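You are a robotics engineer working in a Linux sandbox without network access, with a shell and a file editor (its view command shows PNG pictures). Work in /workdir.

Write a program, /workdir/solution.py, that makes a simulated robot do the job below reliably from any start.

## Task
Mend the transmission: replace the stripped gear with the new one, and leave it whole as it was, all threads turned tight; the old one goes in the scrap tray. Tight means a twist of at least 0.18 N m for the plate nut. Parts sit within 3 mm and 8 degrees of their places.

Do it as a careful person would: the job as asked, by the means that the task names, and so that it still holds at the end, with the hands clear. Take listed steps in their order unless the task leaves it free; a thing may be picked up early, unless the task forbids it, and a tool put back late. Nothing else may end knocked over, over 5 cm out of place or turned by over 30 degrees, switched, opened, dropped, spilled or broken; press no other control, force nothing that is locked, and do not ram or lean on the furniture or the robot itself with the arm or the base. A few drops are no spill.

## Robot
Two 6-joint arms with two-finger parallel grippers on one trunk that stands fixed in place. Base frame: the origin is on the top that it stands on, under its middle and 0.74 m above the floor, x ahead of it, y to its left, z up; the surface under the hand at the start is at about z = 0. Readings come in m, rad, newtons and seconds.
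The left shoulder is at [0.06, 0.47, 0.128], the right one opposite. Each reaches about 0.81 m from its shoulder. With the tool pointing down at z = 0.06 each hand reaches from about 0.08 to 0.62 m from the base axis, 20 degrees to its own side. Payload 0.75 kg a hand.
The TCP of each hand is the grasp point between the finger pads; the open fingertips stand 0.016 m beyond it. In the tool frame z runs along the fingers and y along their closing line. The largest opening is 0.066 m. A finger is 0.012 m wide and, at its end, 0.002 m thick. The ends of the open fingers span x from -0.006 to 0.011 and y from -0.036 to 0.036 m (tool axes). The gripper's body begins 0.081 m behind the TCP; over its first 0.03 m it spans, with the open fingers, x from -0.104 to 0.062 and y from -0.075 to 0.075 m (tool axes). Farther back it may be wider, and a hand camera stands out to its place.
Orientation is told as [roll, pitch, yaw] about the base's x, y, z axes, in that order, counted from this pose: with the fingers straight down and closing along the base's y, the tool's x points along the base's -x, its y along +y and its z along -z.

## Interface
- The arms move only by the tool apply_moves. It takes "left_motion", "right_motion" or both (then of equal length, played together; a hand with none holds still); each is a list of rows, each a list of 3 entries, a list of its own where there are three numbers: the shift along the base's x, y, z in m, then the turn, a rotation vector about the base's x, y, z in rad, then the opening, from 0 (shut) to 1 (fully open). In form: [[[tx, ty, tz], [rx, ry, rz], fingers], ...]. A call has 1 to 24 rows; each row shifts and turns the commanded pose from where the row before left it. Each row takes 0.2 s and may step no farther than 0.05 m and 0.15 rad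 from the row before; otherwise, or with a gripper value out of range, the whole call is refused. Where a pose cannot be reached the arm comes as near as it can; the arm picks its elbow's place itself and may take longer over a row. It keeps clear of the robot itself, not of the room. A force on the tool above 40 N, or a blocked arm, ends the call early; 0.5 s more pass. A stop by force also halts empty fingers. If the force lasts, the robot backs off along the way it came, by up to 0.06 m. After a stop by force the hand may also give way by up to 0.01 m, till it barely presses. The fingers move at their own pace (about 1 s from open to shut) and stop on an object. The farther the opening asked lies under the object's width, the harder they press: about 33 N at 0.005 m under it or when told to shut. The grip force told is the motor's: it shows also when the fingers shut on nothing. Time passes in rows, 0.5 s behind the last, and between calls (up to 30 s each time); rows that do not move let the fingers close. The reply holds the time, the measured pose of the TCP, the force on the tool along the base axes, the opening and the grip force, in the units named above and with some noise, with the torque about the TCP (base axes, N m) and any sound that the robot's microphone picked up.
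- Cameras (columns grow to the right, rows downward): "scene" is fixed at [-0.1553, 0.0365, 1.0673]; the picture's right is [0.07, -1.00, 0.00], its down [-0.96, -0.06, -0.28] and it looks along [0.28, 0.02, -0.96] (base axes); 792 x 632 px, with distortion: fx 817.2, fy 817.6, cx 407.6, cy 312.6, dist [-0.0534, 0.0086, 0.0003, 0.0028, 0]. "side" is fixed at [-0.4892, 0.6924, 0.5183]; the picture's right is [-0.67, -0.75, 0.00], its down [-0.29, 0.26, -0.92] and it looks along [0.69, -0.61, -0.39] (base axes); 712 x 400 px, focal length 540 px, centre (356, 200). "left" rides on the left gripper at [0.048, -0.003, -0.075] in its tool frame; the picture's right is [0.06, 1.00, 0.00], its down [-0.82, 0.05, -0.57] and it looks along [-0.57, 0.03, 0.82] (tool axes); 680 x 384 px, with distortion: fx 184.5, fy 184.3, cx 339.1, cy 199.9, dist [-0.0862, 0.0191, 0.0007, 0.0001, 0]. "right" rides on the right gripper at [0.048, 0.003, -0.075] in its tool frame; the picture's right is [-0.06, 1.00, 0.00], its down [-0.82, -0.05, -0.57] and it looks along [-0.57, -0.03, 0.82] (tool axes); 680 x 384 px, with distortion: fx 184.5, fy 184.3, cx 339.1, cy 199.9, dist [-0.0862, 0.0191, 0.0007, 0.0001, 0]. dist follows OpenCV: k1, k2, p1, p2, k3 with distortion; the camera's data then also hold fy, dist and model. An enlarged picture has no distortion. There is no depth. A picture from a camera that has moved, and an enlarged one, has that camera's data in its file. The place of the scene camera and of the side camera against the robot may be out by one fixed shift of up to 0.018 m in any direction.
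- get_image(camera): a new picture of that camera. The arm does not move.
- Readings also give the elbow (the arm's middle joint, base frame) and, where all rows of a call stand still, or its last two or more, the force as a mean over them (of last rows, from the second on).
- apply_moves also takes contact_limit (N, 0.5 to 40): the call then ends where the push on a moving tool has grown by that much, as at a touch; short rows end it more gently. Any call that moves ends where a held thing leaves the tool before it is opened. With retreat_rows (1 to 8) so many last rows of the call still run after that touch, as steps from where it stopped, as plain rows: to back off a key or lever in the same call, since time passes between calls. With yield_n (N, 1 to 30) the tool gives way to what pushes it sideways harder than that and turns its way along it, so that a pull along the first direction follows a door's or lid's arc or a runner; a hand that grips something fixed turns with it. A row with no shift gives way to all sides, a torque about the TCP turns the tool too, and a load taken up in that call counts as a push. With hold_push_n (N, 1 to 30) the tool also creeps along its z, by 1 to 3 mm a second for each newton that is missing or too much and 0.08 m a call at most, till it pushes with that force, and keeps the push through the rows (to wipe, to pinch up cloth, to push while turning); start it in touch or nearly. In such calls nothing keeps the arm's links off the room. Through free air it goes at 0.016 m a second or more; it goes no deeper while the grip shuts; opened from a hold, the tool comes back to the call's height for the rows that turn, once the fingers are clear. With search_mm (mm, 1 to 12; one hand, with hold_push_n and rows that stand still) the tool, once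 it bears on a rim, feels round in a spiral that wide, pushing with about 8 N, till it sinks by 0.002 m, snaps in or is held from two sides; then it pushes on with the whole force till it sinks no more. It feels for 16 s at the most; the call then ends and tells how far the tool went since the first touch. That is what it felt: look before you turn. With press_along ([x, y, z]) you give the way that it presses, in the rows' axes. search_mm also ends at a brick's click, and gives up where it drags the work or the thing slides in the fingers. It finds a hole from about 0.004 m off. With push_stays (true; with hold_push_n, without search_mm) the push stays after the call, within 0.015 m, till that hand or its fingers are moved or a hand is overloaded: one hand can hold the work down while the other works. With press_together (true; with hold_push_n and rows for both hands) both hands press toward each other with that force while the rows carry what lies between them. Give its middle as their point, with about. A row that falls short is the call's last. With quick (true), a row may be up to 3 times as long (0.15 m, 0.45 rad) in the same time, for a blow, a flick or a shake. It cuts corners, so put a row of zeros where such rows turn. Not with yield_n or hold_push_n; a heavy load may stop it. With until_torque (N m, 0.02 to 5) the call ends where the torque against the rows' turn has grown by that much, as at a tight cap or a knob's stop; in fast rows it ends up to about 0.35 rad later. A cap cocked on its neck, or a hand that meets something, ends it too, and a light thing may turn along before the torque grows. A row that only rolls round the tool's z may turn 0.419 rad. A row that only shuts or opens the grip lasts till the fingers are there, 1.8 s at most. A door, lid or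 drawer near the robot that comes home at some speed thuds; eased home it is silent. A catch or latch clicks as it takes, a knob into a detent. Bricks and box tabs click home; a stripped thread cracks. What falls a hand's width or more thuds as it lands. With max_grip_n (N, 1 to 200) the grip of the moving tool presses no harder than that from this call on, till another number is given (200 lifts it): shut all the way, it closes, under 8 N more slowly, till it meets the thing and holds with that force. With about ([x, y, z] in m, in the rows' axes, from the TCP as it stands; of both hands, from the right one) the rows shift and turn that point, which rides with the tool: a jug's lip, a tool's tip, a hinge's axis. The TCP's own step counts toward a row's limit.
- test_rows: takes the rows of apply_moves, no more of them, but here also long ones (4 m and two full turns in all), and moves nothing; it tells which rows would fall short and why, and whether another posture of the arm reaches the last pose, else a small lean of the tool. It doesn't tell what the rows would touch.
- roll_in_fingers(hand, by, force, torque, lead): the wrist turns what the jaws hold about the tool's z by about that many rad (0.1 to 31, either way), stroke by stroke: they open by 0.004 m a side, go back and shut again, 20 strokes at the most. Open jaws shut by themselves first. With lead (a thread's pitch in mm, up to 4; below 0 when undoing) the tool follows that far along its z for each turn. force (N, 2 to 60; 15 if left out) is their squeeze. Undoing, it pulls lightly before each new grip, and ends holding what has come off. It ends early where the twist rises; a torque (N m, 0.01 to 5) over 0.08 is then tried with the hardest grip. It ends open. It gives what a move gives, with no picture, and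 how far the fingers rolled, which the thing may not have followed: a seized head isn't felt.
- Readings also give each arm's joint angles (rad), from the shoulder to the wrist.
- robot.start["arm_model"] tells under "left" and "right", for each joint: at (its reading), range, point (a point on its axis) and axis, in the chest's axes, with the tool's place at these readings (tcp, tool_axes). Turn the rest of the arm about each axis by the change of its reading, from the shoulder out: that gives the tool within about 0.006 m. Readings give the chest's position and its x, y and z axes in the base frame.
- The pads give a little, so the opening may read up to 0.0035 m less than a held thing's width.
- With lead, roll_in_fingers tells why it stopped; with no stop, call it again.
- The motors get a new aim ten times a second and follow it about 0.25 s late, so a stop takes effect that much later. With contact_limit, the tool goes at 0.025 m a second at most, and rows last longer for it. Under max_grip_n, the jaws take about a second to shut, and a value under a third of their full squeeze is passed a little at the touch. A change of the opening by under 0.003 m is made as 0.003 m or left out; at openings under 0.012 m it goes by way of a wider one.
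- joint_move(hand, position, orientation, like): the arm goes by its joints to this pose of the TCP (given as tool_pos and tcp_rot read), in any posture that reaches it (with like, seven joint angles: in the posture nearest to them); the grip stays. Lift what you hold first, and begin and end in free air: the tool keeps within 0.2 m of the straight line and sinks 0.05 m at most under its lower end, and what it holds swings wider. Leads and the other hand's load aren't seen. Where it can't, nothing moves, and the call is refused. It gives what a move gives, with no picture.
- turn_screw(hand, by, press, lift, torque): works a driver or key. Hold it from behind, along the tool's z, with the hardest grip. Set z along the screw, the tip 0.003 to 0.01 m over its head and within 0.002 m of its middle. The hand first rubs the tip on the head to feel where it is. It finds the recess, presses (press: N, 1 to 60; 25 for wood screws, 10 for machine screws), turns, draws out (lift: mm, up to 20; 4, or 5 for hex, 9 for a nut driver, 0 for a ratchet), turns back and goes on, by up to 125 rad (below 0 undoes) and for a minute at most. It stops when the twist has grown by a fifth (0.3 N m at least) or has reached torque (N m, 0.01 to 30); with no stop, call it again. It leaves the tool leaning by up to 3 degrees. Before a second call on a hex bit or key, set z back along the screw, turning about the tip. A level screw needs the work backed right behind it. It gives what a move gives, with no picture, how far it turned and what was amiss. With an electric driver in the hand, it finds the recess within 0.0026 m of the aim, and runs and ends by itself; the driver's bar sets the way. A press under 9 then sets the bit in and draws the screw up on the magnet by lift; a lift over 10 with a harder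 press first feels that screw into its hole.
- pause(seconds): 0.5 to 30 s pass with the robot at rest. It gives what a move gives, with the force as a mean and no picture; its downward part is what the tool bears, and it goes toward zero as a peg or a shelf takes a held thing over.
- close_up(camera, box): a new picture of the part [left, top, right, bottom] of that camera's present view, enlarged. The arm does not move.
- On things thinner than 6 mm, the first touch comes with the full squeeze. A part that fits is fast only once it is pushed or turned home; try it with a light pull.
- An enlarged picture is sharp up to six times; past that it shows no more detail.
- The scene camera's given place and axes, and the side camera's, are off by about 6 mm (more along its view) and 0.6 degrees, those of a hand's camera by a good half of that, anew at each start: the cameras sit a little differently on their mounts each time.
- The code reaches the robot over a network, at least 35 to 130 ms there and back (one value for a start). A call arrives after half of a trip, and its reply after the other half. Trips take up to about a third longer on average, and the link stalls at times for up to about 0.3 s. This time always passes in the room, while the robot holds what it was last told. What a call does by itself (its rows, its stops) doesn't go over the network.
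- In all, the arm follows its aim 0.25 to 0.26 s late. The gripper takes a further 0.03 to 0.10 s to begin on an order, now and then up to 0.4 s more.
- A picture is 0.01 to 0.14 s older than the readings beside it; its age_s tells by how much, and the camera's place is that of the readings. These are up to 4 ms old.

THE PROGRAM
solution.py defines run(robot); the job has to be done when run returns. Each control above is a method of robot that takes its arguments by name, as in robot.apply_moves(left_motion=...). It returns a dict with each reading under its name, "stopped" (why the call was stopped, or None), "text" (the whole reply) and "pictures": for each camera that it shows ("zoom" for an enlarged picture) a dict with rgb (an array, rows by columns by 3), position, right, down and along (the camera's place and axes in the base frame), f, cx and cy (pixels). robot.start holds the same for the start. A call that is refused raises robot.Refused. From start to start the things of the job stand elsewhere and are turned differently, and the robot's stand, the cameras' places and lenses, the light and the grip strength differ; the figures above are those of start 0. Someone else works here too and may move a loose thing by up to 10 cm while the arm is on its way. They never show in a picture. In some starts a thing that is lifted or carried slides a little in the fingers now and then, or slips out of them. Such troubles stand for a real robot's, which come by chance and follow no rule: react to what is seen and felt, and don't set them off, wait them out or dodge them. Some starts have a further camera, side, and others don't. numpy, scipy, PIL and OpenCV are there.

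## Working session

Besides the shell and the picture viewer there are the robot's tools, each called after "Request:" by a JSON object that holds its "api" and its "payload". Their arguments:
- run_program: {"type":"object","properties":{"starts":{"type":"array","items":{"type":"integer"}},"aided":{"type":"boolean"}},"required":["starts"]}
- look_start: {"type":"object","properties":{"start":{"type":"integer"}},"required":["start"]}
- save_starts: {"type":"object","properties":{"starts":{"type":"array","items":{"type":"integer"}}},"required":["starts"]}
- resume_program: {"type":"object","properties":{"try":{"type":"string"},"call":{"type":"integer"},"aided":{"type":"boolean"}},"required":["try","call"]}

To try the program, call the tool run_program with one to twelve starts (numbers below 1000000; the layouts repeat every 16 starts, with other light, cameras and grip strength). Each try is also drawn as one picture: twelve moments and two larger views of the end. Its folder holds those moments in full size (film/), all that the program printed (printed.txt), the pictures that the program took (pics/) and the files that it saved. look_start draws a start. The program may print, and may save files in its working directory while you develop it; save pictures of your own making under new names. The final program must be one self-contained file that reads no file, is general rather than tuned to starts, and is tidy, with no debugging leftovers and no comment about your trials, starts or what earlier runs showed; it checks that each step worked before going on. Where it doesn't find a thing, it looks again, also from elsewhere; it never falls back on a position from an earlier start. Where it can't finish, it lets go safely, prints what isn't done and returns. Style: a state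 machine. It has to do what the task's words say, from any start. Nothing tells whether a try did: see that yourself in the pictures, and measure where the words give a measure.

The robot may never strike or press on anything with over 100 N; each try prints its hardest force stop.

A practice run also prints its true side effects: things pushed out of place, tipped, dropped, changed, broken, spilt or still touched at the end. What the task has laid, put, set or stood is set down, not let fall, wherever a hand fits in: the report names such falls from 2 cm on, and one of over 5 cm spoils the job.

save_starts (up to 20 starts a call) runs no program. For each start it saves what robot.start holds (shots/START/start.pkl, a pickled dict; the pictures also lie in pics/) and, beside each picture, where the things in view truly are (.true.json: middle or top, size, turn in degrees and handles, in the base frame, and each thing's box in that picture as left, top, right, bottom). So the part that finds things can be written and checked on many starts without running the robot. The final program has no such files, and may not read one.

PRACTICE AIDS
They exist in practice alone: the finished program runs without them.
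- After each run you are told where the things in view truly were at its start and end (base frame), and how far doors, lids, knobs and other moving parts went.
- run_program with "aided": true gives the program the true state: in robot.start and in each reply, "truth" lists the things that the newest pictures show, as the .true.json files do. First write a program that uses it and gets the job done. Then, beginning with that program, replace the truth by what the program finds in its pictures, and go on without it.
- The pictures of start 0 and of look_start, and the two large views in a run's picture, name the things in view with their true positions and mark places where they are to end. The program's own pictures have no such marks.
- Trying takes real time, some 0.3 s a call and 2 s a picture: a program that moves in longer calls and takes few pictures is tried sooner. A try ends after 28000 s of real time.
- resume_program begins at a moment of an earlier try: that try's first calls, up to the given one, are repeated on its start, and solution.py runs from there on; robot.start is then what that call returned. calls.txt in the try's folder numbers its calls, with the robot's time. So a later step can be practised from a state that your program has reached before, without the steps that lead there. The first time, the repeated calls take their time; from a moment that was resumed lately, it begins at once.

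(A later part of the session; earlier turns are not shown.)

```bash
cd /workdir; cat src/d_hand.py src/dev.py src/exp6.py src/run6a.py
```

```text
# --------------------------------------------------------------------------- hands

TIP = 0.016                        # the fingertips stand this far beyond the grasp point
FINGER_CORNER = np.array([0.0084, 0, TIP])
FINGER_BACK, FINGER_FRONT = np.array([0.192, 0.466, -1]), np.array([-0.354, 0.099, -1])


def finger_corners(opening, sign):
    near = FINGER_CORNER + sign * opening / 2 * EY
    return near, near - 0.01 * EX, near + sign * 0.0017 * EY, np.array([1, sign, 1])


def finger_edges(opening):
    edges = []
    for sign in (-1, 1):
        near, far, outer, mirror = finger_corners(opening - 0.0002, sign)
        back, front = FINGER_BACK * mirror, FINGER_FRONT * mirror
        edges += [line(near - 0.001 * EX, far + 0.001 * EX, sign * EY, DARK, 16),
                  line(outer + 0.001 * back, outer + 0.018 * back, -EX, DARK, 20),
                  line(far + 0.001 * front, far + 0.018 * front, sign * EY, DARK, 20)]
    return np.vstack(edges)


def finger_hull(opening, sign):
    near, far, outer, mirror = finger_corners(opening, sign)
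    return np.array([near, far, outer, outer + 0.08 * FINGER_BACK * mirror,
                     far + 0.08 * FINGER_FRONT * [1, 0, 1], far + 0.08 * np.array([-0.354, 0.466 * sign, -1])])


class Hand(Arm):
    """An arm with its gripper, its camera and the part that it holds."""

    def __init__(self, robot, side):
        super().__init__(robot, side)
        self.lens = View(robot.start["pictures"][side])
        self.mount = inv(self.reading()) @ self.lens.told
        self.part = self.grasp = None

    @property
    def camera(self):
        return self.pose @ self.mount

    @property
    def load(self):
        """The pose of the held part."""
        return self.pose @ self.grasp

    def picture(self, points, grow=8):
        """An enlarged picture of these points, in which the fingers count as hidden."""
        self.lens.pose = self.camera
        box = self.lens.box_round(points, grow)
        if box is None or box[1] > 0.6 * self.lens.size[1]:
            raise Trouble(f"the {self.side} camera does not face what it should look at")
        box[3] = min(box[3], int(0.66 * self.lens.size[1]))
        reply = self.robot.close_up(camera=self.side, box=box)
        view = View(reply["pictures"]["zoom"])
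        view.pose = self.camera
        for sign in (-1, 1):
            view.cover(apply(inv(self.mount), finger_hull(self["width"], sign)), 5)
        return view

    def calibrate_camera(self):
        """Finds the camera's place on the gripper from the outline of the fingers."""
        edges = finger_edges(self["width"])
        view = self.picture(apply(self.pose, edges[:, :3]), 14)
        view.covered[:] = 0
        lever = adjoint(self.mount)
        fit = search_fit(view, fixed(edges), inv(self.mount), lever @ spread(0.25, 3.5) @ lever.T, 0.8)
        if fit.share > 0.6:
            self.mount = inv(fit.pose)
        return fit.share > 0.6

    def expect(self, pose, doubt=0.0):
        """A thing's pose in the camera, its covariance, and how it depends on the arm's filter."""
        H = -adjoint(inv(pose) @ self.pose) @ self.sensitivity()
        lever = adjoint(inv(pose) @ self.camera)
        return inv(self.camera) @ pose, H @ self.cov @ H.T + lever @ spread(0.08, 0.15) @ lever.T + doubt, H

    def sight_rig(self, rig, parts):
        """Corrects the arm's pose by a picture of the transmission with these parts on it."""
        view = self.picture(apply(rig, np.vstack([oblong(-0.04, 0.04, -0.105, 0.105, 0.066),
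                                                  oblong(-0.022, 0.022, -0.1, 0.1, 0.13)])), 12)
        if self.part:
            view.cover(apply(inv(self.mount) @ self.grasp, self.part.hull(0.0015)))
        prior, cov, H = self.expect(rig)
        fit = search_fit(view, rig_model(parts), prior, cov, 0.75, 8)
        seen = fit.share > 0.55 and fit.count > 50
        if seen:
            self.learn(H, cov, between(prior, fit.pose), fit.cov)
        return seen

    def sight_part(self, part, half, hide=lambda edges, eye: edges):
        """Looks for a part that stands upright within half of where it is thought to be."""
        centre = part.pose[:3, 3]
        view = self.picture(apply(part.pose, part.hull(half) * [1, 1, 0]) + part.height * EZ, 12)
        step = 0.001 if half > 0.03 else 0.0005
        best = None
        for guess in sweep(view, part.face, centre, half, step, part.turns, 6):
            prior, cov, H = self.expect(guess, spread([0.3, 0.3, 4], [3, 3, 0.4]))
            fit = Fit(view, part.edges, prior, cov)
            merit = fit.count - 0.5 * len(fit.edges) - fit.strain
            if fit.share > 0.6 and fit.count > 30 and (best is None or merit > best[0]):
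                best = merit, fit, prior, cov, H
        if best:
            _, fit, prior, cov, H = best
            self.learn(H, cov, between(prior, fit.pose), fit.cov)
            part.pose = self.camera @ fit.pose
        return bool(best)

    def sight_held(self):
        """Measures how the held part sits in the fingers."""
        view = self.picture(apply(self.load, self.part.hull(0.004)))
        prior = inv(self.mount) @ self.grasp
        fit = Fit(view, self.part.edges, prior, spread([1, 1, 2], 1.5))
        if fit.share < 0.7:
            fit = search_fit(view, self.part.edges, prior, spread([4, 4, 5], 3), 0.7, 10)
        if fit.share > 0.55:
            self.grasp = self.mount @ fit.pose
        return fit.share > 0.55


# ---- development hooks
import pickle, time, os, sys
LOG = open('log.txt', 'w', buffering=1)
DATA = []
np.set_printoptions(suppress=True, linewidth=200)
def say(*a): print(*a, file=LOG)
def where():
    f = sys._getframe(2); names = []
    while f and len(names) < 3:
        if f.f_code.co_name not in ('play', 'run', '<module>', 'logged', 'wrapped'): names.append(f.f_code.co_name)
        if f.f_code.co_name == 'run': break
        f = f.f_back
    return '<'.join(names)
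def eul(T): return (Rotation.from_matrix(T[:3, :3]).as_euler('xyz') / DEG).round(1)
def mm(T): return (T[:3, 3] * 1e3).round(1)
_take = Arm.take_reply
def logged(s, o):
    _take(s, o); T = s.pose
    ex = [l for l in o['text'].split('\n') if not l.startswith(('left_', 'right_', 'chest', 'time', 'left joints allow', 'right joints allow', 'truth'))]
    lag = (s.command[:3, 3] - s['tool_pos']) * 1e3 if hasattr(s, 'command') else np.zeros(3)
    say(s.robot._n, s.side[0], where(), 't%.0f' % o['time_s'], mm(T), eul(T[:3, :3] @ TOOL_DOWN), *(('load', mm(s.load), eul(s.load)) if getattr(s, 'part', None) else ()),
        'lag', lag.round(1), 'F', s['contact_force'], 'Mz', s['moment'][2], 'w', s['width'], s['finger_force'], ex or '')
Arm.take_reply = logged
FITS = []
_fit = Fit.__init__
def fit_init(s, *a, **k): _fit(s, *a, **k); FITS.append(s)
Fit.__init__ = fit_init
_view = View.__init__
def view_init(s, p): _view(s, p); s.pic = p
View.__init__ = view_init
def spy(name):
    inner = getattr(Hand, name)
    def wrapped(s, *a, **k):
        FITS.clear(); T = s.pose; before = dict(mount=s.mount, grasp=s.grasp, cov=s.cov.copy(), true=T)
        part = a[0] if a and isinstance(a[0], Part) else s.part
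        was = part.pose if part else None
        out = inner(s, *a, **k)
        f = max(FITS, key=lambda f: f.count - .5 * len(f.edges) - f.strain)
        extra = ''
        if name == 'sight_held': extra = 'grasp %s %s change %s' % (mm(s.grasp), eul(TOOL_DOWN @ s.grasp[:3, :3]), (between(before['grasp'], s.grasp) / np.r_[[DEG] * 3, [MM] * 3]).round(1))
        elif name == 'calibrate_camera': extra = str((between(before['mount'], s.mount) / np.r_[[DEG] * 3, [MM] * 3]).round(1))
        else: extra = 'moved %s %s' % (((s.pose - T)[:3, 3] * 1e3).round(1), (between(T, s.pose)[:3] / DEG).round(2))
        if name == 'sight_part': extra += ' at %s %s' % (mm(part.pose), eul(part.pose))
        say(s.robot._n, '   ', name, part.name if part else '', out, 'share %.2f n %d strain %.1f fits %d' % (f.share, f.count, f.strain, len(FITS)), extra)
        DATA.append(dict(before, tag=name + ' ' + (part.name if part else ''), side=s.side, n=s.robot._n, pic=f.view.pic, covered=np.packbits(f.view.covered), pose=f.pose, edges=f.edges, good=getattr(f, 'good', None), ok=out, w=s['width'], q=s.q, was=was, read=s.reading()))
        return out
    setattr(Hand, name, wrapped)
for name in ('calibrate_camera', 'sight_rig', 'sight_part', 'sight_held'): spy(name)
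RIG=upright([.14,.06,0]);P=make_parts();PICS={}
def on_rig(): return [p for p in P.values() if p.place=='rig']
def load_old(robot,f):
    l,r,st,p=pickle.load(open(f,'rb'));PICS.update(p);out=[]
    for d in(l,r):
        a=Hand.__new__(Hand);a.__dict__.update(d);a.robot=robot;a.part=a.grasp=None;a.lens=View(p[a.side]);a.mount=shifted(a.mount,.0009*EX);a.cov=a.cov+np.diag(np.r_[[.2*DEG]*7,[.001]*3]**2);out.append(a)
    return out
def save(robot,L,R):
    pickle.dump([{k:v for k,v in a.__dict__.items() if k!='robot'} for a in(L,R)]+[{k:(p.place,p.pose) for k,p in P.items()},PICS],open('state%d.pkl'%robot._n,'wb'));print('saved',robot._n)
def load(robot,f):
    l,r,st,p=pickle.load(open(f,'rb'));PICS.update(p);out=[]
    for k,(a,b) in st.items(): P[k].place,P[k].pose=a,b
    for d in(l,r): a=Hand.__new__(Hand);a.__dict__.update(d);a.robot=robot;out.append(a)
    return out
def szoom(robot,cam,p,h,tag=''):
    v=View(PICS[cam]);box=v.box_round(np.array(p)+h*np.vstack([np.eye(3),-np.eye(3)]))
    DATA.append(dict(tag=tag,side=cam,pic=robot.close_up(camera=cam,box=box)['pictures']['zoom'],n=robot._n))
def go(h,T,*a,**k):
    if not h.move(T,*a,**k): raise Trouble('stopped')
def seat(p): return RIG@upright([0,p.y,p.foot],0 if p.name=='plate' else 90*DEG)
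def pick(h,p,hd=None,high=.19):
    say('===== pick',p.name);hd=p.heading if hd is None else hd;h.opening=min(.066,p.width+.018);c=p.pose[:3,3]*[1,1,0]
    go(h,tool(h.pose[:3,3]*[1,1,0]+high*EZ,heading(h.pose)));go(h,tool(c+.17*EZ,hd));go(h,tool(c+(TIP+.05)*EZ,hd))
    assert h.sight_part(p,.025)
    if p.period and 'nut' not in p.name: hd+=wrap(yaw_of(p.pose)+p.heading-yaw_of(seat(p))-hd,p.period)
    G=lambda dz:tool(p.pose[:3,3]+(TIP+p.tips+dz)*EZ,hd)
    go(h,G(.018),.012);assert h.sight_part(p,.008);go(h,G(.007),.004);h.settle(G(.004),.001,.002);go(h,G(0),.003);h.settle(G(0),.001,.0012,tries=3)
    h.set_fingers(0);h.part=p;h.grasp=inv(h.pose)@p.pose;p.place='hand';go(h,shifted(h.pose,.02*EZ),.007,free=False);h.sight_held()
def aim(h,z,off=(0,0,0)):
    p=h.part;S=seat(p);yaw=yaw_of(S);want=yaw_of(h.load)+wrap(h.want-heading(h.pose))
    yaw=want+wrap(yaw-want,p.period) if p.period and 'nut' not in p.name else want
    return upright([S[0,3]+off[0],S[1,3]+off[1],z],yaw+off[2])@inv(h.grasp)
def hover(h,p,hd=None,high=.16):
    h.want=p.heading if hd is None else hd
    go(h,shifted(h.pose,(high-h.load[2,3])*EZ));go(h,aim(h,high));go(h,aim(h,p.clear+.009),.01);h.sight_rig(RIG,on_rig());h.sight_held()
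def enter(h,p,top,off=(0,0,0),depth=.006):
    go(h,aim(h,top+.005,off),.003);h.sight_rig(RIG,on_rig());ok=h.settle(aim(h,top+.003,off),.0005,.0015,.6*DEG);say('settled',ok)
    go(h,aim(h,top-depth,off),.002,free=False);say('ENTER',p.name,off,'foot below top %.1f'%((top-h.load[2,3])*1e3));return top-h.load[2,3]
def lower(h,p,z,off=(0,0,0)):
    while h.load[2,3]-z>.004:
        z0=h.load[2,3];goal=max(z,z0-.012);go(h,aim(h,goal,off),.003,free=False)
        if h.load[2,3]>goal+.6*(z0-goal): say('JAM');return False
    go(h,aim(h,z-.003,off),.002,free=False);say('SEATED',p.name,'%.1f'%((h.load[2,3]-z)*1e3));return True
def release(h,p,high=.19):
    h.set_fingers(h['width']+.012);h.part=None;p.place='rig';p.pose=seat(p);szoom(h.robot,'scene',p.pose[:3,3],.05,p.name+' seated')
    go(h,shifted(h.pose,(high-h.pose[2,3])*EZ),.012);h.sight_rig(RIG,on_rig())
LS=tool([.1,.27,.25],-90*DEG);RS=tool([.1,-.27,.25],90*DEG)
def run(robot):
    L,R=load_old(robot,'/workdir/runs/010_start1/state254.pkl');D=DEG
    for k,c in {'new gear':(.131,.242),'pinion':(.03,.218),'left nut':(.02,.151),'output gear':(-.01,-.145),'spacer':(.049,-.232),'plate':(.114,-.211),'pulley':(-.012,-.206),'right nut':(.05,-.292),'keeper':(-.01,-.27),'old gear':(.225,-.22)}.items():
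        P[k].place='table';P[k].pose=upright([*c,0])
    try:
        print(list(robot.close_up(camera='left',box=[200,0,480,230]).keys()))
        L.sight_rig(RIG,on_rig());p=P['new gear'];pick(L,p);hover(L,p)
        for off in[(.0015,0,0),(0,-.0025,0),(0,0,8*D),(0,0,20*D)]:
            enter(L,p,p.clear,off);L.sight_held();go(L,aim(L,p.clear+.008,off),.004,free=False);L.sight_held()
        enter(L,p,p.clear);lower(L,p,p.foot);L.sight_held()
        q=L.q+L.sag
        for a in(2,4,6,0): L.play([q+np.r_[0,0,0,0,0,a*D]]*2)
        L.sight_held();release(L,p)
        p=P['pinion'];pick(L,p);hover(L,p);enter(L,p,p.clear);lower(L,p,p.foot);release(L,p);go(L,LS);save(robot,L,R)
        R.opening=.066;go(R,tool([.14,-.02,.19],90*D));R.sight_rig(RIG,on_rig())
        for k in('output gear','spacer'):
            p=P[k]
            if k=='output gear':
                go(R,tool([.1,-.15,.2],-30*D));pick(R,p,-30*D)
                go(R,tool([.03,-.17,.12],-30*D));go(R,tool([.1,-.17,.17],90*D))
            else: pick(R,p)
            hover(R,p);enter(R,p,p.clear);enter(R,p,.1355);lower(R,p,p.foot);release(R,p)
        save(robot,L,R)
        p=P['plate'];pick(R,p);hover(R,p,high=.156);enter(R,p,.1355,depth=.003);enter(R,p,STUD_TOP);lower(R,p,p.foot);release(R,p,.172);go(R,tool([.14,-.03,.19],90*D));go(R,RS);save(robot,L,R)
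    finally: pickle.dump(DATA,open('data.pkl','wb'))
```

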